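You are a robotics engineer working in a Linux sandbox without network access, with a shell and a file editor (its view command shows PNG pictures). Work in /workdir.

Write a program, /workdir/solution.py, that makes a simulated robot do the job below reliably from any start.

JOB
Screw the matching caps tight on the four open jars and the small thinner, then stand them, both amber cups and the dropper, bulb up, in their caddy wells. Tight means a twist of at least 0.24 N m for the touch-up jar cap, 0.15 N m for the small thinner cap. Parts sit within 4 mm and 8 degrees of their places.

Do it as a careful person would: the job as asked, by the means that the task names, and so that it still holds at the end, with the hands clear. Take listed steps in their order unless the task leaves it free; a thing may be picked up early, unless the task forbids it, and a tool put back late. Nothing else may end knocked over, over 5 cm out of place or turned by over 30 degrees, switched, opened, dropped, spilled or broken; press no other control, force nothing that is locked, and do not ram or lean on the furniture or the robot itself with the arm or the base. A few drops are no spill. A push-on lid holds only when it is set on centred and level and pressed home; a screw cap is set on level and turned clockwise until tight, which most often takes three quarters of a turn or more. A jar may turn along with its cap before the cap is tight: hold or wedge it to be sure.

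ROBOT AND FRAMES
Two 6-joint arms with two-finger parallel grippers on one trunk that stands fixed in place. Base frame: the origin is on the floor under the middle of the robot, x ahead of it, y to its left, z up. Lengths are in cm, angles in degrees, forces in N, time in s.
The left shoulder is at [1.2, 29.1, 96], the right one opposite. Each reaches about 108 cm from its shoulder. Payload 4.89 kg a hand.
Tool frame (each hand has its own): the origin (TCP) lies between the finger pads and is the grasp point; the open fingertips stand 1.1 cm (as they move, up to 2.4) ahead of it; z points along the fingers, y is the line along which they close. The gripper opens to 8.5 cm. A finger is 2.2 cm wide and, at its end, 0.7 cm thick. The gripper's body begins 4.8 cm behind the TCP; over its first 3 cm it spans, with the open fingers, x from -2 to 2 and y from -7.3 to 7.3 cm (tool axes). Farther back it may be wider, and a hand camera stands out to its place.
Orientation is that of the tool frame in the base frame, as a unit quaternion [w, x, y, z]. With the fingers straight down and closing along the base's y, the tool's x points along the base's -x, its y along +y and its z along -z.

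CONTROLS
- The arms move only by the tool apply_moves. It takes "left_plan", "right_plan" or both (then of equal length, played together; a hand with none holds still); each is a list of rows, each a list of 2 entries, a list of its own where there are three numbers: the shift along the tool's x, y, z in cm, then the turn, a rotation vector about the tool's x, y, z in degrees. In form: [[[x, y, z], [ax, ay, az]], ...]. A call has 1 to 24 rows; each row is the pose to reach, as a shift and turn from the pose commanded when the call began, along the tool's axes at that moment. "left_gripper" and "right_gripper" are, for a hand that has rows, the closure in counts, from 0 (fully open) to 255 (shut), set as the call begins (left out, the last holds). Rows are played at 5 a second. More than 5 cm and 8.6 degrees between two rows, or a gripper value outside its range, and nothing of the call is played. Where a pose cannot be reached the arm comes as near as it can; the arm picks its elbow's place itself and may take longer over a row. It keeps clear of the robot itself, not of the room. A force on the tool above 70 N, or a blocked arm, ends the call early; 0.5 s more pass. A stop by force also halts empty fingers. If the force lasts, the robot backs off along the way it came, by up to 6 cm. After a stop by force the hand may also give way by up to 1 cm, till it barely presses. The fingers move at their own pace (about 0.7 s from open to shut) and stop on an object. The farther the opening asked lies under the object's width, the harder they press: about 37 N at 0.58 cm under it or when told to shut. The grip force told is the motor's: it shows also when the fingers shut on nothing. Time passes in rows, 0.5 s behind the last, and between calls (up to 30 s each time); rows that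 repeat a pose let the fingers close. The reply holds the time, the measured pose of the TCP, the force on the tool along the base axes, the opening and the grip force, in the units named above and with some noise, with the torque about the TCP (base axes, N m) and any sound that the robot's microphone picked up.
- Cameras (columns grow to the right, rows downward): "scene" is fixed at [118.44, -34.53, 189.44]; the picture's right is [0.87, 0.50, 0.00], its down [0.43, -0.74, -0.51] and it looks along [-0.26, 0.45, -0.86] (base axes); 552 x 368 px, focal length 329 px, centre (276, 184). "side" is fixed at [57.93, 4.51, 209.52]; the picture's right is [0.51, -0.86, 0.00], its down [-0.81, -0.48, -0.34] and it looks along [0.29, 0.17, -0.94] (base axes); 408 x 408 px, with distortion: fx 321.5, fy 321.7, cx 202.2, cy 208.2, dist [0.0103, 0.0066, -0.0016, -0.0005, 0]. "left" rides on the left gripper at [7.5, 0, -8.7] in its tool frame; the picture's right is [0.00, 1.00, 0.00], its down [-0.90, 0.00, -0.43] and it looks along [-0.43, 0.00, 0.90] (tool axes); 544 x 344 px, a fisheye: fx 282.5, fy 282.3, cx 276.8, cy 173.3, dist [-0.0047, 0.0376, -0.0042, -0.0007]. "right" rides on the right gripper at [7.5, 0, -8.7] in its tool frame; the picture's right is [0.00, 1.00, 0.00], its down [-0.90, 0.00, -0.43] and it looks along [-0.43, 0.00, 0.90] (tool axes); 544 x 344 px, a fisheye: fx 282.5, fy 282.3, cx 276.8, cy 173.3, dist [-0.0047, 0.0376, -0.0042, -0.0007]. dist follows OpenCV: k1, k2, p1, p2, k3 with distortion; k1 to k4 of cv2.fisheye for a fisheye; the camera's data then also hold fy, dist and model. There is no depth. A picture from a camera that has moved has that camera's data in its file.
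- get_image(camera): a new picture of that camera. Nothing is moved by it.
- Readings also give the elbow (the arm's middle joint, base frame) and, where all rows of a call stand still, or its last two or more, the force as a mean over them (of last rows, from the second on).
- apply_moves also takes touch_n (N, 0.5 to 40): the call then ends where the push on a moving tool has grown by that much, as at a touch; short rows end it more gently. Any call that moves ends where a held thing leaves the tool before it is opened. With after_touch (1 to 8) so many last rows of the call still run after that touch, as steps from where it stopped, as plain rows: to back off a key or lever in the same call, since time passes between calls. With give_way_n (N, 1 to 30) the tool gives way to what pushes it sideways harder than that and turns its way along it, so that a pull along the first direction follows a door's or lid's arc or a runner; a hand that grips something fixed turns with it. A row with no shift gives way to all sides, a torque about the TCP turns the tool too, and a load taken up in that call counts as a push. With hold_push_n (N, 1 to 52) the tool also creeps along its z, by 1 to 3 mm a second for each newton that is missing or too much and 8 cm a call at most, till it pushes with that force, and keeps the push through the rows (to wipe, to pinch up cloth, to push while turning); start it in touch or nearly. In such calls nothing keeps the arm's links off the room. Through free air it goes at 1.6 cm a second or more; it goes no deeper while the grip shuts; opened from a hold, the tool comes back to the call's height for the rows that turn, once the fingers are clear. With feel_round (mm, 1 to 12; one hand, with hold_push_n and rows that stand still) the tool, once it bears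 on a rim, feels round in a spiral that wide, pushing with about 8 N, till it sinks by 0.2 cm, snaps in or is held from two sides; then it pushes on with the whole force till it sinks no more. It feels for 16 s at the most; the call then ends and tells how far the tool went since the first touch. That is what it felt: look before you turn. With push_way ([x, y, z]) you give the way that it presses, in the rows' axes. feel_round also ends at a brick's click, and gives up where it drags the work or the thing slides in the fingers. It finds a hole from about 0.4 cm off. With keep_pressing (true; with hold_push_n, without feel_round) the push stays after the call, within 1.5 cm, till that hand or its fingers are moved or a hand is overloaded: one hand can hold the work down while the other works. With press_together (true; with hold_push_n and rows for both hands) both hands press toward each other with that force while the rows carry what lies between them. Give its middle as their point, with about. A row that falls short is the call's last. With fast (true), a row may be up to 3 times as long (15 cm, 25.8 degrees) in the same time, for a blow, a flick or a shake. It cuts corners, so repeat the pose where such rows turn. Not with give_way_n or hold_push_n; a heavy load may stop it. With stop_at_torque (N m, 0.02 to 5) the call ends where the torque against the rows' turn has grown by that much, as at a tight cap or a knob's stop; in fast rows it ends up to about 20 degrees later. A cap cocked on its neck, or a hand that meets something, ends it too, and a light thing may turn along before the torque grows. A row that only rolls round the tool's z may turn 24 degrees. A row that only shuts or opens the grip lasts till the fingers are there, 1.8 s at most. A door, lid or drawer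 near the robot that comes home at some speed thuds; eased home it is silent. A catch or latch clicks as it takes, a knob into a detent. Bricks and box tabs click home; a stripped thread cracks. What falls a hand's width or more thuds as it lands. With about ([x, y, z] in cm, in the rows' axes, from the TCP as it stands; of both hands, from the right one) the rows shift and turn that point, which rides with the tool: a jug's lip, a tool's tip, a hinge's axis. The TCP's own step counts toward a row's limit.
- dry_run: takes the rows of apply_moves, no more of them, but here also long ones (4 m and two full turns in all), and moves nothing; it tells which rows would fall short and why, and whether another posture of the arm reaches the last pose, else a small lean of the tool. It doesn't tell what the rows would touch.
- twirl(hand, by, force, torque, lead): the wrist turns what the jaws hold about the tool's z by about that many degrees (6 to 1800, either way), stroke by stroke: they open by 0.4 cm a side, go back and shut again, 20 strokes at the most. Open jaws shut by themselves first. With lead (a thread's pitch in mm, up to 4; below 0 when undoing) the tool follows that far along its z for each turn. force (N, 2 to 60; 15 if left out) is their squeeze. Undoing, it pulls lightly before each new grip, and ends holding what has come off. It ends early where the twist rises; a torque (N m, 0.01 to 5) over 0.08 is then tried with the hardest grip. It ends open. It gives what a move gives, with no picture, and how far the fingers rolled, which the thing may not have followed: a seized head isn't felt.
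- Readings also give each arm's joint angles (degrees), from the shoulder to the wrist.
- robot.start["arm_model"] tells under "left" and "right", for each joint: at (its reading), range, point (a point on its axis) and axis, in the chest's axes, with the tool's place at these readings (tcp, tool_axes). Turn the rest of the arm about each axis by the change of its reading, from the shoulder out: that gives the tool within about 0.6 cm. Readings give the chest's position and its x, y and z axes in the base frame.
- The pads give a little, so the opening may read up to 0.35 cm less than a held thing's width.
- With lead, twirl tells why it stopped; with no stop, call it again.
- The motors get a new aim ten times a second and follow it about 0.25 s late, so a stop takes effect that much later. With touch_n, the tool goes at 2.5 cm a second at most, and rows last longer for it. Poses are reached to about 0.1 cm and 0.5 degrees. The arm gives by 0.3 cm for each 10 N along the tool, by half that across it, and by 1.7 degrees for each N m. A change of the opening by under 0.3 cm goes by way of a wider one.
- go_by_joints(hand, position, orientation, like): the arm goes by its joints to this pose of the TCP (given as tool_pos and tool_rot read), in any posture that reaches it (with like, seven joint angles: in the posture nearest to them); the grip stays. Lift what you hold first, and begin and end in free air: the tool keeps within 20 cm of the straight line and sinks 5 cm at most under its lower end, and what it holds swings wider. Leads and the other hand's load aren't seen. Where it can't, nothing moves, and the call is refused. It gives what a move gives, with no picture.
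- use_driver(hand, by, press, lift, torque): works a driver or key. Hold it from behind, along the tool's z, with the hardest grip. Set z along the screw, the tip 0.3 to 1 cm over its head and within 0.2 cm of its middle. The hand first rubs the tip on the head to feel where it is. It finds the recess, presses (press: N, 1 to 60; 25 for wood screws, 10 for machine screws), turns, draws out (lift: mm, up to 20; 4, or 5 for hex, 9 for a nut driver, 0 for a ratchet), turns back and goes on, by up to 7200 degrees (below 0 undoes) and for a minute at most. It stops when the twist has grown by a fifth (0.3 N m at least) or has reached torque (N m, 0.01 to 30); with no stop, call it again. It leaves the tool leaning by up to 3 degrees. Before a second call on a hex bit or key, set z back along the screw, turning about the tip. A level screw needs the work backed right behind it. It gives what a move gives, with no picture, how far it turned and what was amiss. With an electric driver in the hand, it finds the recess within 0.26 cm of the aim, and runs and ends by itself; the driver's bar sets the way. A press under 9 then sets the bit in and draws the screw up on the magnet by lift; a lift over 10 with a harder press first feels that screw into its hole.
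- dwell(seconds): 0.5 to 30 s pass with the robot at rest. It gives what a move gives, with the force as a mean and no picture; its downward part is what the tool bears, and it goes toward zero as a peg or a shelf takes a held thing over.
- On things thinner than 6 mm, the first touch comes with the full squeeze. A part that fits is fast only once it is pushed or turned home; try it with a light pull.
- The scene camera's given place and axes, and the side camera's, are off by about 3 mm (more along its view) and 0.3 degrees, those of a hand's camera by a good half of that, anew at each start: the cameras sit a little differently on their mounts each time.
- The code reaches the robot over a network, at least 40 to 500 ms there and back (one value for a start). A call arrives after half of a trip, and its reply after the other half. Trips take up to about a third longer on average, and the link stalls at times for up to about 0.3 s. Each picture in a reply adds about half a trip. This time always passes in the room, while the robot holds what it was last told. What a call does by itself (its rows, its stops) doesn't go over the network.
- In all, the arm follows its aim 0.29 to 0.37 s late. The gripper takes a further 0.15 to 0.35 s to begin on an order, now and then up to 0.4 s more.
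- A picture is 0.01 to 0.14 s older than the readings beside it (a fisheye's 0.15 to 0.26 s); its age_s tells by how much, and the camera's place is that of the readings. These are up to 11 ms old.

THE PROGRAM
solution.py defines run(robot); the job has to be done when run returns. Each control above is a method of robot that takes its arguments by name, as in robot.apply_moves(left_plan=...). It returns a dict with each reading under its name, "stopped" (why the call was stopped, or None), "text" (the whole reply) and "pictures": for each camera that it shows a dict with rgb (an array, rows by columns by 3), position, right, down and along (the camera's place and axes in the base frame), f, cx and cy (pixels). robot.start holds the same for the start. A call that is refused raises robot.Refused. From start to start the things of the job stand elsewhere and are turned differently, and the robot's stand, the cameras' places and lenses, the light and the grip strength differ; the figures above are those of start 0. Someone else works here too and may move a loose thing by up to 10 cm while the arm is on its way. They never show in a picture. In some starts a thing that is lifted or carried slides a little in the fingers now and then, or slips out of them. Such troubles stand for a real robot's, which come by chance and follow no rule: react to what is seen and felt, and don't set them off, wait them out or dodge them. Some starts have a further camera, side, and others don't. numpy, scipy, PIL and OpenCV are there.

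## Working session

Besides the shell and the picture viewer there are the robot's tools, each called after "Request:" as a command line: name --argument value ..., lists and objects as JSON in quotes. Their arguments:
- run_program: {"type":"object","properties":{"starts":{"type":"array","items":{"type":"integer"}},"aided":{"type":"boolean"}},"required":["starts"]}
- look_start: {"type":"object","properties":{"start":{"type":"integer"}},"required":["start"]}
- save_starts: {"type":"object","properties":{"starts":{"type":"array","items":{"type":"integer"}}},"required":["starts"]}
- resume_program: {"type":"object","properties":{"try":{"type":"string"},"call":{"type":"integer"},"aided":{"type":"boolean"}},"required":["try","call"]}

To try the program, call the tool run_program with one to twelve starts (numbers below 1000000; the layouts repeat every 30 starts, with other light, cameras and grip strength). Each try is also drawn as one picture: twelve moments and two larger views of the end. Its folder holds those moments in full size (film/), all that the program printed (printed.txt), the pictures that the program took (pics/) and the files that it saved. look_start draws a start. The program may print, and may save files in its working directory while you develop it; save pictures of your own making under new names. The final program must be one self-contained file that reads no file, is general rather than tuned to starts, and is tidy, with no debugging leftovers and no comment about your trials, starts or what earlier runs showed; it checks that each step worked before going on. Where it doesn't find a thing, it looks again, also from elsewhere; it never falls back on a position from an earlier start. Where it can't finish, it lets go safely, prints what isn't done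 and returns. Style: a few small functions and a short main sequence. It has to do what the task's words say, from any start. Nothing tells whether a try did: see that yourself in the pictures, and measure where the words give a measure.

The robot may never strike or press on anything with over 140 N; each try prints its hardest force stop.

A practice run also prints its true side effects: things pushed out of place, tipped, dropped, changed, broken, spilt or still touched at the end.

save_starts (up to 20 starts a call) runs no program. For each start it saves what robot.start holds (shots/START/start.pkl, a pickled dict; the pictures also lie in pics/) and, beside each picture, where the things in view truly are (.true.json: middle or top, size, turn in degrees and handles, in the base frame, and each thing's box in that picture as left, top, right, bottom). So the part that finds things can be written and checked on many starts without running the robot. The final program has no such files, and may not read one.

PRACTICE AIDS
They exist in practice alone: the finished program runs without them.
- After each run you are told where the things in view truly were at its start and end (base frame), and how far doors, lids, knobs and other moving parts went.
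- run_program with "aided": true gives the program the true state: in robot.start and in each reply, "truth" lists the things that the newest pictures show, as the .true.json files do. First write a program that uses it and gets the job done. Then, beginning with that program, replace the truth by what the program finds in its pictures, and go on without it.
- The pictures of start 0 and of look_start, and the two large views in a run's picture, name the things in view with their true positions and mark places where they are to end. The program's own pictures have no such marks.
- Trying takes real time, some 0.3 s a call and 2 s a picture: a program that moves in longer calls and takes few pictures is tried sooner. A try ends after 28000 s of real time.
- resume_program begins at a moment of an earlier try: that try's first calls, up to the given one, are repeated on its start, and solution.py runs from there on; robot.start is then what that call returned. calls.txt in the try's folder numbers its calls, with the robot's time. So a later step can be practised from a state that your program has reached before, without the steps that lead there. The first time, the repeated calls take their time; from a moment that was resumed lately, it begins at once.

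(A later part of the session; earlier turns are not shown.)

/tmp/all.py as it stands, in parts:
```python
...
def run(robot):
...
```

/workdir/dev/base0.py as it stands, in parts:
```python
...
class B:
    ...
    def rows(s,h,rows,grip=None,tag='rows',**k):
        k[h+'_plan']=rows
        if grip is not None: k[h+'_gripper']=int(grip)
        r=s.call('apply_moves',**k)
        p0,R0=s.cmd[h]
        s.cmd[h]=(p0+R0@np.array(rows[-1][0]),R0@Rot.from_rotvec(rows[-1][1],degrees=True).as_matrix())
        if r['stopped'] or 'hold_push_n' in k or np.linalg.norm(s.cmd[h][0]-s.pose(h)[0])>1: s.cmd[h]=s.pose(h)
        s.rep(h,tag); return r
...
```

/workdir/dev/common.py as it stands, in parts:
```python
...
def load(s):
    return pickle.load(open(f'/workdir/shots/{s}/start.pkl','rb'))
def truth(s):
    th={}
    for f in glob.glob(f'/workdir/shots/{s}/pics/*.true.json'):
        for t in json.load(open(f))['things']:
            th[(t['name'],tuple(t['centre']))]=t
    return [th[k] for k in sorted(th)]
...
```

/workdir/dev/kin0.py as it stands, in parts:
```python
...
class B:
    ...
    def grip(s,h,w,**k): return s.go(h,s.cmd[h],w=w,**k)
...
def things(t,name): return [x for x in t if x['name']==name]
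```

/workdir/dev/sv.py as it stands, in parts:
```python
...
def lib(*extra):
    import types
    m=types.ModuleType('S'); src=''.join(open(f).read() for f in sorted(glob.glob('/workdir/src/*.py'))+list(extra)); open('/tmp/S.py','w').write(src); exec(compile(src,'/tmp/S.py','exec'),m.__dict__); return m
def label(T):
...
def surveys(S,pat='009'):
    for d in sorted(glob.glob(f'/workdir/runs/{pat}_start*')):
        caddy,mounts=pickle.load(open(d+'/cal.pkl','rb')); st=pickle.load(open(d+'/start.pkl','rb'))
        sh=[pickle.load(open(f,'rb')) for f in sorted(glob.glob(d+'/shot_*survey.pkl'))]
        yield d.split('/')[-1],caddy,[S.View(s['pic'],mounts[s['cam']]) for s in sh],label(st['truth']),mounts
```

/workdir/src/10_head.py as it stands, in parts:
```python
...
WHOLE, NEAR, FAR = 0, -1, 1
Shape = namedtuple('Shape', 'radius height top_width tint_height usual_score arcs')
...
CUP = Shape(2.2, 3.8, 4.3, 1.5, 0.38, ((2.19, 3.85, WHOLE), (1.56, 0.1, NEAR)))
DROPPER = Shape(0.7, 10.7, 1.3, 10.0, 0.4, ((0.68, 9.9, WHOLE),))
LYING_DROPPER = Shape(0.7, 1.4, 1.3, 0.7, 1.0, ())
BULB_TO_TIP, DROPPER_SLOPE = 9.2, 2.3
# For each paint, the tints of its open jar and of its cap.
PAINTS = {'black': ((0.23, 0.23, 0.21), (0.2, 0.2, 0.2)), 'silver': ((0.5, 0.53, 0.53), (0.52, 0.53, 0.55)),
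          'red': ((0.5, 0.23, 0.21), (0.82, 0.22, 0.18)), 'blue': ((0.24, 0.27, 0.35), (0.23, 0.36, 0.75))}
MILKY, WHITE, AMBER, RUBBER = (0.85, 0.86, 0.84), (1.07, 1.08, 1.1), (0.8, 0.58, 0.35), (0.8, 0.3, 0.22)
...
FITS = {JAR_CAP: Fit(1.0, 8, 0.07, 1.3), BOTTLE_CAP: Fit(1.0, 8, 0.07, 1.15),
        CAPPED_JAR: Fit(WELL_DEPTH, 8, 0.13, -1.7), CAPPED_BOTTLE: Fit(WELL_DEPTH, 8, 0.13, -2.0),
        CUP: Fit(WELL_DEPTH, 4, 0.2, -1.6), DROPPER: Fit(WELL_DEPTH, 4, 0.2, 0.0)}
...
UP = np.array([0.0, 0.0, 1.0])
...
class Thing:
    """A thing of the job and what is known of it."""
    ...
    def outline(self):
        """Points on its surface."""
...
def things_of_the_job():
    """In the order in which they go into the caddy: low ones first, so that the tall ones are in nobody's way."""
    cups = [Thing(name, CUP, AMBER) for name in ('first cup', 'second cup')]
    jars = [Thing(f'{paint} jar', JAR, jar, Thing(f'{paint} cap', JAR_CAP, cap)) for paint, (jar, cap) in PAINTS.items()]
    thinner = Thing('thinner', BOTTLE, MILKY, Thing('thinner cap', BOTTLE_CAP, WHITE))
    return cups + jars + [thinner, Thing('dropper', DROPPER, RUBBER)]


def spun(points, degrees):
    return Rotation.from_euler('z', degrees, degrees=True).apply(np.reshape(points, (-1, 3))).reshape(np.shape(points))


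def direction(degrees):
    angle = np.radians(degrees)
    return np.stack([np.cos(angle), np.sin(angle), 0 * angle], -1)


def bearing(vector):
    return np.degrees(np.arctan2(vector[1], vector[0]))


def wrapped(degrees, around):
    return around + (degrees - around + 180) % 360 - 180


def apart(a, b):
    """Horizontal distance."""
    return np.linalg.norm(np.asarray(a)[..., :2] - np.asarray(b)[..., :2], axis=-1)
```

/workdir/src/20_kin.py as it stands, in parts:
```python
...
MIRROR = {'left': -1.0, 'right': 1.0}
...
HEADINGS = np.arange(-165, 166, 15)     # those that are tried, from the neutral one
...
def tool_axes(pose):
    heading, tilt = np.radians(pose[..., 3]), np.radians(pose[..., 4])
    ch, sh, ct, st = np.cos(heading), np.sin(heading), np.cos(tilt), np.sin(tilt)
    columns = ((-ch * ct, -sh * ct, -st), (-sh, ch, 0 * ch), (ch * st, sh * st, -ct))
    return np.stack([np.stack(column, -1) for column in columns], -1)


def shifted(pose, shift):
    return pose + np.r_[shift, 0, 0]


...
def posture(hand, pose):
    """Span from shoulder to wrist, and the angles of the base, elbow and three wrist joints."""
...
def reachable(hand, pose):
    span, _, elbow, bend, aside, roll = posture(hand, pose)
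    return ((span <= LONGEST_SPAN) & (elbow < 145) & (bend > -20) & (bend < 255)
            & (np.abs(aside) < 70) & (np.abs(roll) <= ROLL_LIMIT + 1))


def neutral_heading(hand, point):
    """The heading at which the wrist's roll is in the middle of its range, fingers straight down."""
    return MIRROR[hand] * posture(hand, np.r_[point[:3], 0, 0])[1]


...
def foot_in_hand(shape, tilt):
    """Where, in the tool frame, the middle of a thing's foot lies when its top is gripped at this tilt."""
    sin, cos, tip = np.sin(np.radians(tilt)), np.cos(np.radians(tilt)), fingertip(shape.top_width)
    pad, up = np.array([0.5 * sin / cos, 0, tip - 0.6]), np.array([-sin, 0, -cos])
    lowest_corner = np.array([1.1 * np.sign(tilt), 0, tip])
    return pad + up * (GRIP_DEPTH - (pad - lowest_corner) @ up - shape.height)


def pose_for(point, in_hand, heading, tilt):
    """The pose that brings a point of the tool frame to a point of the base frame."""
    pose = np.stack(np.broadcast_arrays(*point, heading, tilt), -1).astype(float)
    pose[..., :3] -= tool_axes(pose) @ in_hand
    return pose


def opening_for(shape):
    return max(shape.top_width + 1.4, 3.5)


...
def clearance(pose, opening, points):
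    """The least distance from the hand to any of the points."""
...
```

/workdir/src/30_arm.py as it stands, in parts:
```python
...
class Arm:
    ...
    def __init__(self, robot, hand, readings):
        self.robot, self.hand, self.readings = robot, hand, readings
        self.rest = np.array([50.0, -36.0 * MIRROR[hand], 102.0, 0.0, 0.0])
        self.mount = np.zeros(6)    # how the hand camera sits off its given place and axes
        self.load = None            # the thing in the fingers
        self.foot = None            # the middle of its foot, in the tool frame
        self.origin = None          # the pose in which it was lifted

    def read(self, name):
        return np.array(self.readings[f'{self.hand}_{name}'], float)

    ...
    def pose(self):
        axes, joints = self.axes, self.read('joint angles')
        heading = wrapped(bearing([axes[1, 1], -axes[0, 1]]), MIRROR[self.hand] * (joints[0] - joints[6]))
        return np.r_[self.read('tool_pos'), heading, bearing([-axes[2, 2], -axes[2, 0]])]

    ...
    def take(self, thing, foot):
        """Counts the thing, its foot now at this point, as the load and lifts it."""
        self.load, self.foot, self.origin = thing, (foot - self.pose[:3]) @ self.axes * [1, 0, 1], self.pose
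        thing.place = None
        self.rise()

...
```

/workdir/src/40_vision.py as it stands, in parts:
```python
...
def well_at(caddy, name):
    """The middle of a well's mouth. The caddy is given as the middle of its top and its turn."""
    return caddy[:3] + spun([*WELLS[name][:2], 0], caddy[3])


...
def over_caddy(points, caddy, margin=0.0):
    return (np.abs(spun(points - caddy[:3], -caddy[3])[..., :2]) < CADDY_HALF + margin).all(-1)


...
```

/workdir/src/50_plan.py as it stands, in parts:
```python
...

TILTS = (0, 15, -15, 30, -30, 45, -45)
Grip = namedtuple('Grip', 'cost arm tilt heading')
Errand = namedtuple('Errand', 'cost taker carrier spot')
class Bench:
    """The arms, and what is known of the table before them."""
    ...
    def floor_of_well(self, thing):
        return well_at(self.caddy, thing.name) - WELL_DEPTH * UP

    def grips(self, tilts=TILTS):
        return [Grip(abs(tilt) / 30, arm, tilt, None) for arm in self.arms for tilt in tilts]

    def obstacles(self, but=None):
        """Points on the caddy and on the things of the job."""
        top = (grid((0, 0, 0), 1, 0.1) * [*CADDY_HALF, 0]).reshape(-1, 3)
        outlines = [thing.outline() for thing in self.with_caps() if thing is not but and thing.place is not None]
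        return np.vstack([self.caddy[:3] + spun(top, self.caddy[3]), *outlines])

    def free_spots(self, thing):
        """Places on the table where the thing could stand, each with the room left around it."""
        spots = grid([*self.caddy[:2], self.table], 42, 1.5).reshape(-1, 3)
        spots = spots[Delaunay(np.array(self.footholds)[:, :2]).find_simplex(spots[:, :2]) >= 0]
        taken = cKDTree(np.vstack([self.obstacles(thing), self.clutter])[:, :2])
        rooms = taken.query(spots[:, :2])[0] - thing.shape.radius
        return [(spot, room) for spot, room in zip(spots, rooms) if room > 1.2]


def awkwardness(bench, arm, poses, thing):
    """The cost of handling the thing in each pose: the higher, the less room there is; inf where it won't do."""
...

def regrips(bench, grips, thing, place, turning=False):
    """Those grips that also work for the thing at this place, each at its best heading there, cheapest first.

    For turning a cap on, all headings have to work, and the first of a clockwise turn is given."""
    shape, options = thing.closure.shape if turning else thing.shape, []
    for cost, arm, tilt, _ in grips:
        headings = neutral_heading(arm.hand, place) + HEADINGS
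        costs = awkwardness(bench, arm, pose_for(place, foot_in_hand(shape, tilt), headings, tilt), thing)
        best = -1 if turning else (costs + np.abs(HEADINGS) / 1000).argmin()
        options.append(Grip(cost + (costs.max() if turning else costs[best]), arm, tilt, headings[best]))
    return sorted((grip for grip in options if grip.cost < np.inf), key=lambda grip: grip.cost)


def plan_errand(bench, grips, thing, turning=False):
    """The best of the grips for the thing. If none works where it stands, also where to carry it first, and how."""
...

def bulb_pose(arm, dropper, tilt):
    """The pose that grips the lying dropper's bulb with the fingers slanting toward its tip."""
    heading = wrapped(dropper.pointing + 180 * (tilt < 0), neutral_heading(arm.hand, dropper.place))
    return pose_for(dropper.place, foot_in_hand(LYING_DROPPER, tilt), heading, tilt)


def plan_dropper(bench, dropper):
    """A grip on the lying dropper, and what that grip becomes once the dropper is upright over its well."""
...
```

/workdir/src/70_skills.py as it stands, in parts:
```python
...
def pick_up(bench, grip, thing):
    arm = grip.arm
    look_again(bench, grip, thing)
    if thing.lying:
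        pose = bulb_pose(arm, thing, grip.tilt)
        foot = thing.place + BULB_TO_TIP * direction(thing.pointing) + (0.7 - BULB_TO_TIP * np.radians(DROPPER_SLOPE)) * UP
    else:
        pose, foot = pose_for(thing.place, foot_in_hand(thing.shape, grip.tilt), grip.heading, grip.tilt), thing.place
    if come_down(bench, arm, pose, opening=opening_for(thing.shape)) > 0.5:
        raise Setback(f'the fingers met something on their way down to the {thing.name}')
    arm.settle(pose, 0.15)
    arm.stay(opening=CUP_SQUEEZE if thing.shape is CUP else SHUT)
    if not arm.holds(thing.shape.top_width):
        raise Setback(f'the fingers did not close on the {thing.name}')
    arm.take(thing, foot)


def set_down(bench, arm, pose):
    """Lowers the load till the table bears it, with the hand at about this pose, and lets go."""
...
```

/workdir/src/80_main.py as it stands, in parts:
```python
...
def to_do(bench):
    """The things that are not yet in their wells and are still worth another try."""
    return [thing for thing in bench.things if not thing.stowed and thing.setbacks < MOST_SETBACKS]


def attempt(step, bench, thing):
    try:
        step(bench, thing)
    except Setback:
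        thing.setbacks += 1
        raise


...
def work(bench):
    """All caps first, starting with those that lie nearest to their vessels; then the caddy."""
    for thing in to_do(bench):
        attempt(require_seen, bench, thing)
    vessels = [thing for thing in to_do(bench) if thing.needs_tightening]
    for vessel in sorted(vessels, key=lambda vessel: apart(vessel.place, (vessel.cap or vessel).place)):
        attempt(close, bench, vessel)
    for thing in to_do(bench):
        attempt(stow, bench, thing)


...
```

```bash
cd /workdir && cat > dev/mock.py <<'EOF'
"""Kinematic stand-in for the robot; vision is replaced by the truth."""
import sys,json,glob,os,pickle,time; sys.path.insert(0,'/workdir/dev')
from sv import *
from scipy.spatial.transform import Rotation
def layout(s):
    best={}
    for f in glob.glob(f'/workdir/shots/{s}/pics/*.true.json'):
        by={}
        for t in json.load(open(f))['things']: by.setdefault(t['name'],[]).append(t)
        for n,l in by.items():
            old=best.get(n,[])
            a,b=(l,old) if len(l)>len(old) else (old,l)
            best[n]=a+[t for t in b if t['centre'] not in [u['centre'] for u in a]]
    return label(sum(best.values(),[])),pickle.load(open(f'/workdir/shots/{s}/start.pkl','rb'))
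class Mock:
    class Refused(Exception): pass
    def __init__(m,S,s,rng):
        m.S=S; m.rng=rng; T,st=layout(s); m.T=T; m.clock=0; m.notes=[]; m.pics=0; m.calls=0; m.minclear=(9,'')
        c=T['caddy']; m.caddy=np.r_[c['centre'][:2],76.4,c['yaw']+90]
        m.things={}
        for t in S.things_of_the_job():
            for u in filter(None,(t,t.cap)):
                u.place=np.r_[T[u.name]['centre'][:2],74.]; m.things[u.name]=u
        d=m.things['dropper']; d.pointing=T['dropper']['yaw']+96.3; d.place=d.place-3.9*S.direction(d.pointing)
        m.pose={h:np.r_[st[h+'_tool_pos'],0,0.] for h in S.MIRROR}; m.w={h:8.5 for h in S.MIRROR}; m.held={h:None for h in S.MIRROR}; m.F={h:np.zeros(3) for h in S.MIRROR}; m.M={h:np.zeros(3) for h in S.MIRROR}; m.g={h:0 for h in S.MIRROR}
        m.turned={}; m.start={**m.readings(),'pictures':{'scene':0,'left':0,'right':0}}; m.tilts=[]
    def readings(m):
        r={'clock':m.clock,'stopped':None,'text':''}
        for h,p in m.pose.items():
            q=Rotation.from_matrix(m.S.tool_axes(p)).as_quat()
            r.update({h+'_tool_pos':p[:3].copy(),h+'_tool_rot':np.roll(q,1),h+'_contact_force':m.F[h],h+'_moment':m.M[h],h+'_gripper_width':m.w[h],h+'_grasp_force':m.g[h],h+'_joint angles':[m.S.MIRROR[h]*p[3],0,0,0,0,0,0]})
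        return r
    def get_image(m,camera): m.pics+=1; m.clock+=.4; return {'pictures':{camera:camera}}
    def support(m,t,foot):
        S=m.S
        for v in m.things.values():
            if v.cap is t and v.place is not None and S.apart(v.place,foot)<3:
                d=S.apart(v.place,foot); return v.place[2]+v.shape.height-(1.0 if d<.09 else 0), 1.3*(v.place-foot)/max(d,1e-6)*[1,1,0]
        if S.over_caddy(foot,m.caddy):
            w=S.well_at(m.caddy,t.name); d=S.apart(w,foot); return 76.4-(1.85 if d<.22 else 0), S.FITS[t.shape].lever*(w-foot)/max(d,1e-6)*[1,1,0]
        return 74.,np.zeros(3)
    def apply_moves(m,**k):
        S=m.S; h='left' if 'left_plan' in k else 'right'; o='right' if h=='left' else 'left'; rows=np.array(k[h+'_plan']); m.calls+=1
        assert 1<=len(rows)<=24
        d=np.diff(np.vstack([np.zeros((1,2,3)),rows]),axis=0); f=3 if k.get('fast') else 1
        Rs=Rotation.from_rotvec(np.vstack([np.zeros(3),rows[:,1]]),degrees=True); da=np.degrees((Rs[:-1].inv()*Rs[1:]).magnitude())
        rollonly=not rows[:,0].any() and not rows[:,1,:2].any()
        if np.linalg.norm(d[:,0],axis=1).max()>5*f or da.max()>(24 if rollonly else 8.6*f): m.notes.append(f'REFUSED {np.linalg.norm(d[:,0],axis=1).max()} {da.max()}'); raise m.Refused('row')
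        m.clock+=.85+(np.maximum(.2,np.linalg.norm(d[:,0],axis=1)/2.5).sum() if 'touch_n' in k else .2*len(rows))
        p0=m.pose[h].copy(); A=S.tool_axes(p0); p0[:3]-=m.F[h]@A*[.015,.015,.03]@A.T; m.F[h]=np.zeros(3); m.M[h]=np.zeros(3); stopped=None
        if h+'_gripper' in k:
            want=8.52-k[h+'_gripper']/30; m.clock+=.6
            if m.held[h] and want>m.w[h]+.2:
                t,foot=m.held[h]; t.place=p0[:3]+A@foot; m.held[h]=None; t.stowed=bool(S.over_caddy(t.place,m.caddy))
                if abs(t.place[2]-m.support(t,t.place)[0])>.2: m.notes.append('DROP '+t.name)
            m.w[h],m.g[h]=want,0
            if want<4.1 and want not in (3.52,) and (want<.2 or abs(want-4)<.03):
                if p0[4]>70: m.w[h],m.g[h]=2*m.held[o][0].shape.radius-.15,30
                for t in m.things.values():
                    sh=S.LYING_DROPPER if t.lying else t.shape
                    if t.place is not None and np.linalg.norm(p0[:3]+A@S.foot_in_hand(sh,round(p0[4]))-t.place)<.8 and (want<.2 or sh is S.CUP):
                        foot=t.place+(9.2*S.direction(t.pointing)+.33*S.UP if t.lying else 0)
                        m.held[h]=t,(foot-p0[:3])@A*[1,0,1]; t.place=None; m.w[h],m.g[h]=sh.top_width,30; m.tilts.append(round(p0[4]))
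        noise=np.r_[m.rng.normal(0,.05,2),0]*(rows[:,0].any())
        for sh,tu in rows:
            R=A@Rotation.from_rotvec(tu,degrees=True).as_matrix(); last=m.pose[h]
            p=np.r_[p0[:3]+A@sh+noise,S.wrapped(S.bearing([R[1,1],-R[0,1]]),last[3]),S.bearing([-R[2,2],-R[2,0]])]
            if 'hold_push_n' in k: p[2]-=1.
            span,_,el,bend,aside,roll=S.posture(h,p)
            if span>81.6 or abs(roll)>174 or el>150 or abs(aside)>75: m.notes.append(f'UNREACH {h} {p} {span:.1f} {roll:.0f} {el:.0f} {aside:.0f}')
            if m.held[h]:
                t,foot=m.held[h]; fp=p[:3]+R@foot; z,lev=m.support(t,fp)
                if 'hold_push_n' in k and tu.any() and t.shape in (S.JAR_CAP,S.BOTTLE_CAP):
                    v=[v for v in m.things.values() if v.cap is t][0]; m.things.pop(t.name); v.cap=None; v.shape=v.closure.shape; m.held[h]=v,foot+[0,0,z-74]; v.place=None; m.turned[v.name]=0; t=v; fp[2]-=z-74; z=74
                if fp[2]<z:
                    push=k.get('hold_push_n',min((z-fp[2])*33,70)); p[2]+=z-fp[2]
                    if 'touch_n' in k: stopped='touch'
                    else: m.F[h]=np.array([0,0,push]); m.M[h]=np.cross(R@foot+lev,m.F[h])/100
                if t.name in m.turned and tu.any() and rollonly and ('hold_push_n' in k or m.g[o]):
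                    m.turned[t.name]+=last[3]-p[3]; tw=max(0,(m.turned[t.name]-430)/25*.4); m.M[h][2]=tw; m.M[o][2]=-tw
                    if tw>k.get('stop_at_torque',9): stopped='torque'
            m.pose[h]=p
            pts=[t.outline() for t in m.things.values() if t.place is not None and np.linalg.norm(p[:2]+(S.tool_axes(p)@S.foot_in_hand(S.LYING_DROPPER if t.lying else t.shape,round(p[4]/5)*5 if abs(p[4])<60 else 0))[:2]-t.place[:2])>2.2 and not (t.shape is S.DROPPER and t.stowed)]
            if pts:
                pts=np.vstack(pts); c=S.clearance(p,m.w[h],pts)
                if m.held[h] and not m.held[h][0].lying:
                    t,foot=m.held[h]; fp=p[:3]+R@foot; hi=pts[pts[:,2]>fp[2]-.3]
                    if len(hi): c=min(c,S.apart(hi,fp).min()-t.shape.radius)
                m.minclear=min(m.minclear,(round(c,2),f'{h} {p}'))
            gap=np.linalg.norm(p[:3]-m.pose[o][:3])
            if gap<17 and p[4]<20 and m.pose[o][4]<20: m.notes.append(f'HANDS NEAR {gap:.0f} {p} {m.pose[o]}')
            if stopped: break
        return {**m.readings(),'stopped':stopped}
def trial(s,verbose=False,real=None):
    S=lib(); rng=np.random.default_rng(s); m=Mock(S,s,rng); e=lambda: np.r_[rng.normal(0,.08,2),0]
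    realclutter=S.find_clutter
    S.View=lambda *a:None; S.spot_caddy=lambda *a:(1,m.caddy); S.calibrate=lambda v,r,mo,n:(m.caddy,mo,99)
    S.sight_standing=lambda v,things,p,a:{t:m.things[t.name].place+e() for t in things if not m.things[t.name].stowed}
    S.sight_dropper=lambda *a:(m.things['dropper'].place+e(),m.things['dropper'].pointing)
    S.confirm=lambda v,t,p:m.things[t.name].place+e(); S.shows_at=lambda v,t,p:m.things[t.name].stowed
    S.sight_wells=lambda v,c,n,w:{n[0]:S.well_at(c,n[0])+e()}
    S.find_clutter=(lambda b,v:realclutter(b,real)) if real else lambda b,v:None
    carries=[]; _sd=S.set_down; _pe=S.fetch
    def fetch(b,g,t,turning=False):
        er=S.plan_errand(b,g,t,turning)
        if er.carrier: carries.append(f"{t.name.split()[0][:3]}{'C' if 'cap' in t.name else 'V' if t.cap else 'S'}")
        return _pe(b,g,t,turning)
    S.fetch=fetch
    t0=time.time(); S.run(m)
    print(s,f'sim {m.clock:.0f}s calls {m.calls} pics {m.pics} cpu {time.time()-t0:.0f}','stowed',sum(t.stowed for t in m.things.values()),'carries',' '.join(carries),'tilts',[t for t in m.tilts if t],'clear',m.minclear if m.minclear[0]<.2 else m.minclear[0],len(m.notes),m.notes[:2],flush=True)
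if __name__=='__main__':
    if sys.argv[1]=='real':
        S=lib()
        for name,caddy,views,T,_ in surveys(S): trial(int(name.split('start')[1]),real=views)
    else:
        for s in eval(sys.argv[1]): trial(s)
EOF
python3 dev/mock.py "[0,1]"
```

```text
Traceback (most recent call last):
  File "/workdir/dev/mock.py", line 116, in <module>
    for s in eval(sys.argv[1]): trial(s)
                                ~~~~~^^^
  File "/workdir/dev/mock.py", line 109, in trial
    t0=time.time(); S.run(m)
                    ~~~~~^^^
  File "/tmp/S.py", line 1130, in run
    work(bench)
    ~~~~^^^^^^^
  File "/tmp/S.py", line 1118, in work
    attempt(close, bench, vessel)
    ~~~~~~~^^^^^^^^^^^^^^^^^^^^^^
  File "/tmp/S.py", line 1100, in attempt
    step(bench, thing)
    ~~~~^^^^^^^^^^^^^^
  File "/tmp/S.py", line 1036, in close
    arm = put_cap_on(bench, vessel)
  File "/tmp/S.py", line 985, in put_cap_on
    look_again(bench, turn, vessel)
    ~~~~~~~~~~^^^^^^^^^^^^^^^^^^^^^
  File "/tmp/S.py", line 872, in look_again
    view = look_at(bench, grip.arm, thing.place + (0 if thing.lying else thing.shape.height / 2) * UP, grip.heading)
  File "/tmp/S.py", line 797, in look_at
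    travel(bench, arm, poses[(np.abs(poses[:, 3:] - [heading, tilt]) @ [1, 6]).argmin()])
    ~~~~~~^^^^^^^^^^^^^^^^^^^^^^^^^^^^^^^^^^^^^^^^^^^^^^^^^^^^^^^^^^^^^^^^^^^^^^^^^^^^^^^
  File "/tmp/S.py", line 785, in travel
    cross_over(bench, arm, goal, **options)
    ~~~~~~~~~~^^^^^^^^^^^^^^^^^^^^^^^^^^^^^
  File "/tmp/S.py", line 777, in cross_over
    arm.move(*way[int(arm.pose[2] > height - 1):], pace=pace, **options)
    ~~~~~~~~^^^^^^^^^^^^^^^^^^^^^^^^^^^^^^^^^^^^^^^^^^^^^^^^^^^^^^^^^^^^
  File "/tmp/S.py", line 330, in move
    stopped = self.follow(poses[1:] + poses[-1:] * pace.fast, fast=pace.fast, **options)
  File "/tmp/S.py", line 320, in follow
    stopped = self.play(np.stack([shifts, turns], 1), **options)
  File "/tmp/S.py", line 295, in play
    reply = self.robot.apply_moves(**{f'{self.hand}_plan': np.asarray(rows, float).tolist()}, **options)
  File "/workdir/dev/mock.py", line 72, in apply_moves
    t,foot=m.held[h]; fp=p[:3]+R@foot; z,lev=m.support(t,fp)
                                             ~~~~~~~~~^^^^^^
  File "/workdir/dev/mock.py", line 40, in support
    w=S.well_at(m.caddy,t.name); d=S.apart(w,foot); return 76.4-(1.85 if d<.22 else 0), S.FITS[t.shape].lever*(w-foot)/max(d,1e-6)*[1,1,0]
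  File "/tmp/S.py", line 485, in well_at
    return caddy[:3] + spun([*WELLS[name][:2], 0], caddy[3])
                              ~~~~~^^^^^^
KeyError: 'thinner cap'
```

```bash
cd /workdir && sed -i "s/        if S.over_caddy(foot,m.caddy):/        if S.over_caddy(foot,m.caddy) and t.name in S.WELLS:/" dev/mock.py && (python3 dev/mock.py "range(0,15)" > /tmp/m1.txt 2>&1 & python3 dev/mock.py "range(15,30)" > /tmp/m2.txt 2>&1; wait; cat /tmp/m1.txt /tmp/m2.txt | cut -c1-330 | uniq -c | head -90)
```

```text
      1 Traceback (most recent call last):
      1   File "/workdir/dev/mock.py", line 116, in <module>
      1     for s in eval(sys.argv[1]): trial(s)
      1                                 ~~~~~^^^
      1   File "/workdir/dev/mock.py", line 109, in trial
      1     t0=time.time(); S.run(m)
      1                     ~~~~~^^^
      1   File "/tmp/S.py", line 1130, in run
      1     work(bench)
      1     ~~~~^^^^^^^
      1   File "/tmp/S.py", line 1118, in work
      1     attempt(close, bench, vessel)
      1     ~~~~~~~^^^^^^^^^^^^^^^^^^^^^^
      1   File "/tmp/S.py", line 1100, in attempt
      1     step(bench, thing)
      1     ~~~~^^^^^^^^^^^^^^
      1   File "/tmp/S.py", line 1036, in close
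      1     arm = put_cap_on(bench, vessel)
      1   File "/tmp/S.py", line 983, in put_cap_on
      1     turn = fetch(bench, grips, vessel, turning=True)
      1   File "/workdir/dev/mock.py", line 107, in fetch
      1     return _pe(b,g,t,turning)
      1   File "/tmp/S.py", line 926, in fetch
      1     set_down(bench, carrier.arm, pose_for(spot, carrier.arm.foot, carrier.heading, carrier.tilt))
      1     ~~~~~~~~^^^^^^^^^^^^^^^^^^^^^^^^^^^^^^^^^^^^^^^^^^^^^^^^^^^^^^^^^^^^^^^^^^^^^^^^^^^^^^^^^^^^^
      1   File "/tmp/S.py", line 911, in set_down
      1     short = come_down(bench, arm, shifted(pose, -UP))
      1   File "/tmp/S.py", line 888, in come_down
      1     travel(bench, arm, shifted(goal, RISE), **options)
      1     ~~~~~~^^^^^^^^^^^^^^^^^^^^^^^^^^^^^^^^^^^^^^^^^^^^
      1   File "/tmp/S.py", line 785, in travel
      1     cross_over(bench, arm, goal, **options)
      1     ~~~~~~~~~~^^^^^^^^^^^^^^^^^^^^^^^^^^^^^
      1   File "/tmp/S.py", line 777, in cross_over
      1     arm.move(*way[int(arm.pose[2] > height - 1):], pace=pace, **options)
      1     ~~~~~~~~^^^^^^^^^^^^^^^^^^^^^^^^^^^^^^^^^^^^^^^^^^^^^^^^^^^^^^^^^^^^
      1   File "/tmp/S.py", line 330, in move
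      1     stopped = self.follow(poses[1:] + poses[-1:] * pace.fast, fast=pace.fast, **options)
      1   File "/tmp/S.py", line 320, in follow
      1     stopped = self.play(np.stack([shifts, turns], 1), **options)
      1   File "/tmp/S.py", line 295, in play
      1     reply = self.robot.apply_moves(**{f'{self.hand}_plan': np.asarray(rows, float).tolist()}, **options)
      1   File "/workdir/dev/mock.py", line 72, in apply_moves
      1     t,foot=m.held[h]; fp=p[:3]+R@foot; z,lev=m.support(t,fp)
      1                                              ~~~~~~~~~^^^^^^
      1   File "/workdir/dev/mock.py", line 40, in support
      1     w=S.well_at(m.caddy,t.name); d=S.apart(w,foot); return 76.4-(1.85 if d<.22 else 0), S.FITS[t.shape].lever*(w-foot)/max(d,1e-6)*[1,1,0]
      1                                                                                         ~~~~~~^^^^^^^^^
      1 KeyError: Shape(radius=1.7, height=4.9, top_width=2.7, tint_height=2.0, usual_score=0.27, arcs=((1.68, 3.0, 0), (1.66, 0.7, -1), (1.38, 4.9, 1)))
      4 Setback: no hand gets at the dropper.
      1 Not done: the dropper is not in its well.
      1 15 sim 879s calls 350 pics 104 cpu 19 stowed 7 carries redV silV tilts [15, 30] clear 0.98 5 ['DROP black jar', 'DROP silver jar']
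      4 Setback: no hand gets at the dropper.
      1 Not done: the dropper is not in its well.
      1 16 sim 860s calls 341 pics 103 cpu 39 stowed 7 carries silV tilts [] clear 0.83 5 ['DROP black jar', 'DROP silver jar']
      4 Setback: no hand gets at the dropper.
      1 Not done: the dropper is not in its well.
      1 17 sim 919s calls 363 pics 105 cpu 32 stowed 7 carries blaC redC thiC tilts [15] clear 0.8 5 ['DROP black jar', 'DROP silver jar']
      4 Setback: no hand gets at the dropper.
      1 Not done: the dropper is not in its well.
      1 18 sim 932s calls 368 pics 105 cpu 19 stowed 7 carries blaC bluC thiC tilts [15] clear 0.88 5 ['DROP black jar', 'DROP silver jar']
      1 19 sim 816s calls 315 pics 66 cpu 19 stowed 8 carries bluV thiC blaC tilts [15, -45, -15, 15, -45] clear 0.49 5 ['DROP black jar', 'DROP silver jar']
      4 Setback: no hand gets at the dropper.
      1 Not done: the dropper is not in its well.
      1 20 sim 910s calls 359 pics 105 cpu 41 stowed 7 carries redC silV bluV tilts [-15, -30] clear 0.66 5 ['DROP black jar', 'DROP silver jar']
      1 21 sim 831s calls 322 pics 66 cpu 29 stowed 8 carries redC silV blaC tilts [15, 45, 15, -45] clear 0.43 5 ['DROP black jar', 'DROP silver jar']
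      1 Traceback (most recent call last):
      1   File "/workdir/dev/mock.py", line 116, in <module>
      1     for s in eval(sys.argv[1]): trial(s)
      1                                 ~~~~~^^^
      1   File "/workdir/dev/mock.py", line 109, in trial
      1     t0=time.time(); S.run(m)
      1                     ~~~~~^^^
      1   File "/tmp/S.py", line 1130, in run
      1     work(bench)
      1     ~~~~^^^^^^^
      1   File "/tmp/S.py", line 1118, in work
      1     attempt(close, bench, vessel)
      1     ~~~~~~~^^^^^^^^^^^^^^^^^^^^^^
      1   File "/tmp/S.py", line 1100, in attempt
      1     step(bench, thing)
      1     ~~~~^^^^^^^^^^^^^^
      1   File "/tmp/S.py", line 1036, in close
      1     arm = put_cap_on(bench, vessel)
      1   File "/tmp/S.py", line 983, in put_cap_on
      1     turn = fetch(bench, grips, vessel, turning=True)
      1   File "/workdir/dev/mock.py", line 107, in fetch
      1     return _pe(b,g,t,turning)
      1   File "/tmp/S.py", line 926, in fetch
      1     set_down(bench, carrier.arm, pose_for(spot, carrier.arm.foot, carrier.heading, carrier.tilt))
```

```bash
cd /workdir && sed -i "s/ and t.name in S.WELLS:/ and t.name in S.WELLS and not t.cap:/; s/m.notes.append('DROP '+t.name)/m.notes.append(f'DROP {t.name} {t.place}')/" dev/mock.py && cat > /tmp/dd.py <<'EOF'
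import sys; sys.path.insert(0,'/workdir/dev')
from mock import *
S=lib()
for s in range(30):
    m=Mock(S,s,None); b=S.Bench(m); b.caddy=m.caddy
    for t in b.things:
        t.cap=None
        if t.closure: t.shape=t.closure.shape
        t.place=b.floor_of_well(t); t.stowed=True
    d=b.things[-1]; d.stowed=False; d.place=m.things['dropper'].place; d.pointing=m.things['dropper'].pointing
    out=[]
    for g in b.grips((45,-45)):
        p=S.bulb_pose(g.arm,d,g.tilt); r=S.reachable(g.arm.hand,p)&S.reachable(g.arm.hand,S.shifted(p,S.RISE))
        up=g._replace(tilt=g.tilt-np.sign(g.tilt)*87.7)
        out.append((g.arm.hand[0],g.tilt,int(r),round(float(S.clearance(p,3.5,b.obstacles(d))),1),len(S.regrips(b,[up],d,b.floor_of_well(d)))))
    print(s,S.spun(d.place-b.caddy[:3],-b.caddy[3])[:2],round(d.pointing-b.caddy[3]),out)
EOF
python3 /tmp/dd.py; python3 dev/mock.py "[19]"
```

```text
0 [ -6.62 -17.6 ] 107 [('l', 45, 0, 5.3, 1), ('l', -45, 0, 5.3, 1), ('r', 45, 1, 5.3, 1), ('r', -45, 1, 5.3, 1)]
1 [-9.11 -3.99] 92 [('l', 45, 1, -1.1, 1), ('l', -45, 1, -1.1, 1), ('r', 45, 1, -1.1, 1), ('r', -45, 1, -1.1, 1)]
2 [-13.69  -7.58] 99 [('l', 45, 1, 1.9, 1), ('l', -45, 1, 1.9, 1), ('r', 45, 1, 1.9, 1), ('r', -45, 1, 1.9, 1)]
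3 [-9.   -8.27] 102 [('l', 45, 1, -0.1, 1), ('l', -45, 1, -0.1, 1), ('r', 45, 1, -0.1, 1), ('r', -45, 1, -0.1, 1)]
4 [-11.3  -6.3] 95 [('l', 45, 0, 0.4, 1), ('l', -45, 0, 0.4, 1), ('r', 45, 1, 0.4, 1), ('r', -45, 1, 0.4, 1)]
5 [-9.41 -4.2 ] 91 [('l', 45, 0, -1.1, 1), ('l', -45, 0, -1.1, 1), ('r', 45, 1, -1.1, 1), ('r', -45, 1, -1.1, 1)]
6 [-10.21  -3.7 ] 91 [('l', 45, 1, -0.9, 1), ('l', -45, 1, -0.9, 1), ('r', 45, 1, -0.9, 1), ('r', -45, 1, -0.9, 1)]
7 [-10.11  -2.  ] 91 [('l', 45, 0, -1.0, 1), ('l', -45, 0, -1.0, 1), ('r', 45, 1, -1.0, 1), ('r', -45, 1, -1.0, 1)]
8 [-11.08  -2.54] 86 [('l', 45, 0, 0.1, 1), ('l', -45, 0, 0.1, 1), ('r', 45, 1, 0.1, 1), ('r', -45, 1, 0.1, 1)]
9 [-9.17 -6.87] 102 [('l', 45, 1, -0.3, 1), ('l', -45, 1, -0.3, 1), ('r', 45, 1, -0.3, 1), ('r', -45, 1, -0.3, 1)]
10 [-11.74  -4.09] 88 [('l', 45, 1, 0.6, 1), ('l', -45, 1, 0.6, 1), ('r', 45, 1, 0.6, 1), ('r', -45, 1, 0.6, 1)]
11 [-11.39  -1.93] 83 [('l', 45, 1, 0.7, 1), ('l', -45, 1, 0.7, 1), ('r', 45, 1, 0.7, 1), ('r', -45, 1, 0.7, 1)]
12 [-10.21  -3.7 ] 91 [('l', 45, 1, -0.9, 1), ('l', -45, 1, -0.9, 1), ('r', 45, 1, -0.9, 1), ('r', -45, 1, -0.9, 1)]
13 [-10.21  -3.7 ] 91 [('l', 45, 1, -0.9, 1), ('l', -45, 1, -0.9, 1), ('r', 45, 1, -0.9, 1), ('r', -45, 1, -0.9, 1)]
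14 [-11.85  -5.34] 80 [('l', 45, 1, 1.7, 1), ('l', -45, 1, 1.7, 1), ('r', 45, 1, 1.7, 1), ('r', -45, 1, 1.7, 1)]
15 [-11.59  -4.61] 94 [('l', 45, 1, 0.1, 1), ('l', -45, 1, 0.1, 1), ('r', 45, 1, 0.1, 1), ('r', -45, 1, 0.1, 1)]
16 [-9.27 -4.43] 98 [('l', 45, 1, -1.3, 1), ('l', -45, 1, -1.3, 1), ('r', 45, 1, -1.3, 1), ('r', -45, 1, -1.3, 1)]
17 [-10.21  -3.7 ] 91 [('l', 45, 0, -0.9, 1), ('l', -45, 0, -0.9, 1), ('r', 45, 1, -0.9, 1), ('r', -45, 1, -0.9, 1)]
18 [-10.21  -3.7 ] 91 [('l', 45, 0, -0.9, 1), ('l', -45, 0, -0.9, 1), ('r', 45, 1, -0.9, 1), ('r', -45, 1, -0.9, 1)]
19 [-12.88  -4.81] 87 [('l', 45, 0, 1.5, 1), ('l', -45, 0, 1.5, 1), ('r', 45, 1, 1.5, 1), ('r', -45, 1, 1.5, 1)]
20 [-10.57  -8.51] 105 [('l', 45, 1, 0.2, 1), ('l', -45, 1, 0.2, 1), ('r', 45, 1, 0.2, 1), ('r', -45, 1, 0.2, 1)]
21 [-10.81  -5.34] 88 [('l', 45, 0, 0.4, 1), ('l', -45, 0, 0.4, 1), ('r', 45, 1, 0.4, 1), ('r', -45, 1, 0.4, 1)]
22 [-10.75  -6.89] 86 [('l', 45, 1, 0.3, 1), ('l', -45, 1, 0.3, 1), ('r', 45, 1, 0.3, 1), ('r', -45, 1, 0.3, 1)]
23 [-9.83 -3.24] 97 [('l', 45, 1, -1.2, 1), ('l', -45, 1, -1.2, 1), ('r', 45, 1, -1.2, 1), ('r', -45, 1, -1.2, 1)]
24 [-11.83  -3.09] 89 [('l', 45, 1, 0.6, 1), ('l', -45, 1, 0.6, 1), ('r', 45, 1, 0.6, 1), ('r', -45, 1, 0.6, 1)]
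25 [-9.41 -3.16] 95 [('l', 45, 1, -1.1, 1), ('l', -45, 1, -1.1, 1), ('r', 45, 1, -1.1, 1), ('r', -45, 1, -1.1, 1)]
26 [-10.21  -3.7 ] 91 [('l', 45, 1, -0.9, 1), ('l', -45, 1, -0.9, 1), ('r', 45, 1, -0.9, 1), ('r', -45, 1, -0.9, 1)]
27 [-10.21  -3.7 ] 91 [('l', 45, 0, -0.9, 1), ('l', -45, 0, -0.9, 1), ('r', 45, 1, -0.9, 1), ('r', -45, 1, -0.9, 1)]
28 [-10.21  -3.7 ] 91 [('l', 45, 1, -0.9, 1), ('l', -45, 1, -0.9, 1), ('r', 45, 1, -0.9, 1), ('r', -45, 1, -0.9, 1)]
29 [-10.21  -3.7 ] 91 [('l', 45, 0, -0.9, 1), ('l', -45, 0, -0.9, 1), ('r', 45, 1, -0.9, 1), ('r', -45, 1, -0.9, 1)]
19 sim 816s calls 315 pics 66 cpu 18 stowed 8 carries bluV thiC blaC tilts [15, -45, -15, 15, -45] clear 0.49 5 ['DROP black jar [88.14 16.96 74.31]', 'DROP silver jar [88.57 12.31 74.31]']
```

```bash
cd /workdir && python3 - <<'EOF'
def sub(p,*pairs):
    p='/workdir/'+p; s=open(p).read()
    for a,b in pairs:
        assert s.count(a)==1,(p,a,s.count(a))
        s=s.replace(a,b)
    open(p,'w').write(s)
sub('src/10_head.py',
('''PAINTS = {'black': ((0.23, 0.23, 0.21), (0.2, 0.2, 0.2)), 'silver': ((0.5, 0.53, 0.53), (0.52, 0.53, 0.55)),
          'red': ((0.5, 0.23, 0.21), (0.82, 0.22, 0.18)), 'blue': ((0.24, 0.27, 0.35), (0.23, 0.36, 0.75))}''',
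'''PAINTS = {'blue': ((0.24, 0.27, 0.35), (0.23, 0.36, 0.75)), 'red': ((0.5, 0.23, 0.21), (0.82, 0.22, 0.18)),
          'silver': ((0.5, 0.53, 0.53), (0.52, 0.53, 0.55)), 'black': ((0.23, 0.23, 0.21), (0.2, 0.2, 0.2))}'''),
('''"""In the order in which they go into the caddy: low ones first, so that the tall ones are in nobody's way."""''','''"""In the order in which they go into the caddy; the jars' row would bar the way to a dropper lying beside it."""'''),
("return cups + jars + [thinner, Thing('dropper', DROPPER, RUBBER)]","return cups + [Thing('dropper', DROPPER, RUBBER)] + jars + [thinner]"),
("DROPPER = Shape(0.7, 10.7,","DROPPER = Shape(1.2, 10.7,"),
("LYING_DROPPER = Shape(0.7, 1.4,","LYING_DROPPER = Shape(0.7, 1.4,"),
)
s=open('src/50_plan.py').read(); s=s[:s.index('def bulb_pose')]
s+='''def tipped(grip, thing):
    """The grip on a thing as it stands in its well, from that on the table, or the other way round."""
    return grip._replace(tilt=grip.tilt - np.sign(grip.tilt) * (90 - DROPPER_SLOPE) * thing.lying)


def stowing_grips(bench, thing):
    """The grips with which the thing, taken from the table, can be put into its well."""
    grips = bench.grips(UPRIGHT_DROPPER_TILTS if thing.lying else TILTS)
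    return [tipped(grip, thing) for grip in regrips(bench, grips, thing, bench.floor_of_well(thing))]


'''
open('src/50_plan.py','w').write(s)
sub('src/50_plan.py',
("TILTS = (0, 15, -15, 30, -30, 45, -45)\n","TILTS, UPRIGHT_DROPPER_TILTS = (0, 15, -15, 30, -30, 45, -45), (43, 52)\n"),
('''        rooms = taken.query(spots[:, :2])[0] - thing.shape.radius
''','''        footprint = np.unique(np.vstack([thing.outline() - thing.place, UP])[:, :2], axis=0)
        rooms = taken.query(spots[:, None, :2] + footprint)[0].min(1)
'''),
('''def regrips(bench, grips, thing, place, turning=False):''','''def bulb_pose(arm, dropper, place, tilt):
    """The pose that grips the bulb of the dropper, lying at this place, with the fingers slanting toward its tip."""
    heading = wrapped(dropper.pointing + 180 * (tilt < 0), neutral_heading(arm.hand, place))
    return pose_for(place, foot_in_hand(LYING_DROPPER, tilt), heading, tilt)


def regrips(bench, grips, thing, place, turning=False):'''),
('''        headings = neutral_heading(arm.hand, place) + HEADINGS
        costs = awkwardness(bench, arm, pose_for(place, foot_in_hand(shape, tilt), headings, tilt), thing)
        best = -1 if turning else (costs + np.abs(HEADINGS) / 1000).argmin()
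        options.append(Grip(cost + (costs.max() if turning else costs[best]), arm, tilt, headings[best]))
''','''        neutral = neutral_heading(arm.hand, place)
        if thing.lying and not over_caddy(place, bench.caddy):
            poses = bulb_pose(arm, thing, place, tilt)[None]
        else:
            poses = pose_for(place, foot_in_hand(shape, tilt), neutral + HEADINGS, tilt)
        costs = awkwardness(bench, arm, poses, thing)
        best = -1 if turning else (costs + np.abs(poses[:, 3] - neutral) / 1000).argmin()
        options.append(Grip(cost + (costs.max() if turning else costs[best]), arm, tilt, poses[best, 3]))
'''))
sub('src/70_skills.py',
("pose = bulb_pose(arm, thing, grip.tilt)","pose = bulb_pose(arm, thing, thing.place, grip.tilt)"),
('''        set_down(bench, carrier.arm, pose_for(spot, carrier.arm.foot, carrier.heading, carrier.tilt))
''','''        set_down(bench, carrier.arm, pose_for(spot, carrier.arm.foot, carrier.heading, carrier.tilt))
'''),
('''    if thing.lying:
        pose = bulb_pose(arm, thing, thing.place, grip.tilt)
        foot = thing.place + BULB_TO_TIP * direction(thing.pointing) + (0.7 - BULB_TO_TIP * np.radians(DROPPER_SLOPE)) * UP
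    else:
        pose, foot = pose_for(thing.place, foot_in_hand(thing.shape, grip.tilt), grip.heading, grip.tilt), thing.place
''','''    if thing.lying:
        pose = bulb_pose(arm, thing, thing.place, grip.tilt)
    else:
        pose = pose_for(thing.place, foot_in_hand(thing.shape, grip.tilt), grip.heading, grip.tilt)
'''),
("    arm.take(thing, foot)\n","    arm.take(thing, thing.place)\n"),
('''    if thing.lying:
        start, end = plan_dropper(bench, thing)
    else:
        start = fetch(bench, regrips(bench, bench.grips(), thing, floor), thing)
        end = regrips(bench, [start], thing, floor)[0]
    pick_up(bench, start, thing)
''','''    start = fetch(bench, stowing_grips(bench, thing), thing)
    end = regrips(bench, [tipped(start, thing)], thing, floor)[0]
    pick_up(bench, start, thing)
    if thing.lying:     # from now on its tip counts as its foot
        to_tip = BULB_TO_TIP * direction(thing.pointing) + (0.7 - BULB_TO_TIP * np.radians(DROPPER_SLOPE)) * UP
        end.arm.foot += to_tip @ tool_axes(end.arm.origin) * [1, 0, 1]
'''))
sub('src/80_main.py',
('''    for thing in to_do(bench):
        attempt(stow, bench, thing)
''','''    while to_do(bench):
        ready = (thing for thing in to_do(bench) if plan_errand(bench, stowing_grips(bench, thing), thing).taker)
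        attempt(stow, bench, next(ready, to_do(bench)[0]))
'''))
sub('dev/mock.py',("t.place=p0[:3]+A@foot;","t.place=m.pose[h][:3]+A@foot; t.place=t.place-(9.2*S.direction(t.pointing)+.33*S.UP if t.lying and not S.over_caddy(t.place,m.caddy) else 0);"),
("S.foot_in_hand(sh,round(p0[4]))-t.place)<.8","S.foot_in_hand(sh,round(p0[4]))-t.place)<.9"))
EOF
(python3 dev/mock.py "range(0,15)" > /tmp/m1.txt 2>&1 & python3 dev/mock.py "range(15,30)" > /tmp/m2.txt 2>&1; wait; cat /tmp/m1.txt /tmp/m2.txt | cut -c1-300 | uniq -c | head -70)
```

```text
      1 0 sim 826s calls 319 pics 66 cpu 24 stowed 8 carries thiC blaC silV tilts [15, 15, -30, -45, -30, 15] clear 0.66 0 []
      4 Setback: no hand gets at the dropper.
      1 Not done: the dropper is not in its well.
      1 1 sim 938s calls 368 pics 106 cpu 22 stowed 7 carries thiV blaV redV silV tilts [15, 30, 15] clear 0.83 0 []
      1 2 sim 725s calls 287 pics 63 cpu 11 stowed 8 carries  tilts [15, -45] clear 0.54 0 []
      4 Setback: no hand gets at the dropper.
      1 Not done: the dropper is not in its well.
      1 3 sim 963s calls 375 pics 107 cpu 25 stowed 7 carries redV redC silV thiC bluC tilts [-15, 15, 30, -30, 15, 15] clear 0.93 0 []
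      1 4 sim 889s calls 343 pics 68 cpu 12 stowed 8 carries redV silV bluC thiC blaC tilts [15, 15, 30, -36, 15, 15, 15, 15] clear 0.8 0 []
      1 5 sim 867s calls 334 pics 67 cpu 25 stowed 8 carries thiC redV bluC droS tilts [-45] clear 0.67 1 ['DROP dropper [ 78.02 -24.11  73.67]']
      1 6 sim 824s calls 319 pics 66 cpu 36 stowed 8 carries blaC bluC silV tilts [15, 15, -30, -45, 15] clear 0.96 0 []
      1 7 sim 860s calls 330 pics 67 cpu 23 stowed 8 carries redC blaC bluC thiC tilts [-30, -15, 15, -36, -15, 15, 15] clear 0.52 0 []
      1 8 sim 858s calls 332 pics 67 cpu 47 stowed 8 carries thiC blaC silC bluC tilts [15, -15, -36] clear 0.78 0 []
      4 Setback: no hand gets at the dropper.
      1 Not done: the dropper is not in its well.
      1 9 sim 856s calls 340 pics 103 cpu 46 stowed 7 carries bluC tilts [15] clear 0.69 0 []
      1 10 sim 869s calls 336 pics 68 cpu 52 stowed 8 carries blaV redV bluC silC droS tilts [-45] clear 0.94 1 ['DROP dropper [ 77.04 -18.55  73.67]']
      1 11 sim 779s calls 305 pics 65 cpu 25 stowed 8 carries bluC blaC tilts [30, 15, 15, -36] clear 0.96 0 []
      1 12 sim 804s calls 314 pics 66 cpu 51 stowed 8 carries thiC silV bluV tilts [15, -45] clear 0.94 0 []
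      1 13 sim 966s calls 365 pics 71 cpu 22 stowed 8 carries blaC thiV thiC silC bluC redC firS droS tilts [15, 15, -15, -45, 15, 30, -15, -30, -45] clear 0.43 1 ['DROP dropper [88.84 -9.47 73.67]']
      1 14 sim 843s calls 326 pics 67 cpu 86 stowed 8 carries redC bluV thiC blaC tilts [-15, -15, -45] clear 0.48 0 []
      1 15 sim 785s calls 308 pics 65 cpu 20 stowed 8 carries redV silV tilts [15, 30, -45] clear 0.88 0 []
      4 Setback: no hand gets at the dropper.
      1 Not done: the dropper is not in its well.
      1 16 sim 860s calls 341 pics 103 cpu 52 stowed 7 carries silV tilts [] clear 0.52 0 []
      1 17 sim 823s calls 320 pics 66 cpu 29 stowed 8 carries blaC redC thiC tilts [15, -36] clear 0.79 0 []
      1 18 sim 840s calls 327 pics 66 cpu 21 stowed 8 carries blaC bluC thiC tilts [15, -36] clear 0.81 0 []
      1 19 sim 814s calls 314 pics 66 cpu 21 stowed 8 carries bluV thiC blaC tilts [15, -45, -45, 15, 15] clear 0.46 0 []
      1 20 sim 843s calls 326 pics 67 cpu 47 stowed 8 carries redC silV bluV droS tilts [-15, -30, -45] clear 0.79 1 ['DROP dropper [73.87 15.92 73.67]']
      1 21 sim 858s calls 330 pics 67 cpu 29 stowed 8 carries redC silV blaC droS tilts [15, 45, 15, -45] clear 0.69 1 ['DROP dropper [ 86.04 -12.3   73.67]']
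      1 22 sim 859s calls 332 pics 68 cpu 41 stowed 8 carries thiV silC blaV redV bluC tilts [15, -30, -30, -36] clear 0.82 0 []
      1 23 sim 791s calls 308 pics 65 cpu 37 stowed 8 carries bluV redC tilts [-15, -15, -36] clear 0.57 0 []
      1 24 sim 837s calls 325 pics 66 cpu 57 stowed 8 carries thiV redC bluC tilts [15, -45, 15] clear 0.91 0 []
      1 25 sim 852s calls 330 pics 67 cpu 87 stowed 8 carries redV bluC blaV droS tilts [-45] clear 0.97 1 ['DROP dropper [ 73.78 -15.7   73.67]']
      1 26 sim 777s calls 303 pics 65 cpu 15 stowed 8 carries bluV redV tilts [15, -15, -30, -36] clear 0.26 0 []
      1 27 sim 879s calls 338 pics 68 cpu 15 stowed 8 carries silV blaC bluV thiC droS tilts [15, 15, 30, -45, 15] clear 0.8 1 ['DROP dropper [ 85.82 -19.69  73.67]']
      1 28 sim 728s calls 288 pics 63 cpu 12 stowed 8 carries  tilts [-36] clear 0.79 5 ['HANDS NEAR 16 [ 52.26 -26.13  89.55 -46.43  -0.  ] [ 49.98 -36.04 102.     0.    -0.  ]', 'HANDS NEAR 16 [ 52.26 -26.13  89.55 -46.43  -0.  ] [ 49.98 -36.04 102.     0.    -0.  ]']
      1 29 sim 864s calls 335 pics 67 cpu 34 stowed 8 carries thiV thiC blaC bluC tilts [15, -15, 15, -45] clear 0.84 0 []
```

```bash
cd /workdir && cat > dev/sub.py <<'EOF'
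def sub(p,*pairs):
    p='/workdir/'+p; s=open(p).read()
    for a,b in pairs:
        assert s.count(a)==1,(p,a,s.count(a))
        s=s.replace(a,b)
    open(p,'w').write(s)
EOF
python3 - <<'EOF'
import sys; sys.path.insert(0,'dev')
from sub import sub
sub('src/20_kin.py',("return max(shape.top_width + 1.4, 3.5)","return shape.top_width + 1.4"))
sub('src/30_arm.py',("np.array([50.0, -36.0 * MIRROR[hand], 102.0","np.array([46.0, -46.0 * MIRROR[hand], 102.0"))
sub('dev/mock.py',(">.2: m.notes.append(f'DROP",">.4: m.notes.append(f'DROP"))
EOF
(python3 dev/mock.py "[1,3,9,16,28,13,25,27,20,21]" > /tmp/m1.txt 2>&1 & python3 dev/mock.py real > /tmp/m2.txt 2>&1; wait; cat /tmp/m1.txt /tmp/m2.txt | cut -c1-300 | uniq -c | head -70)
```

```text
Still running in the background as job /tmp/bash_jobs.1000/ed49bbf620bc (pid 4643).
```

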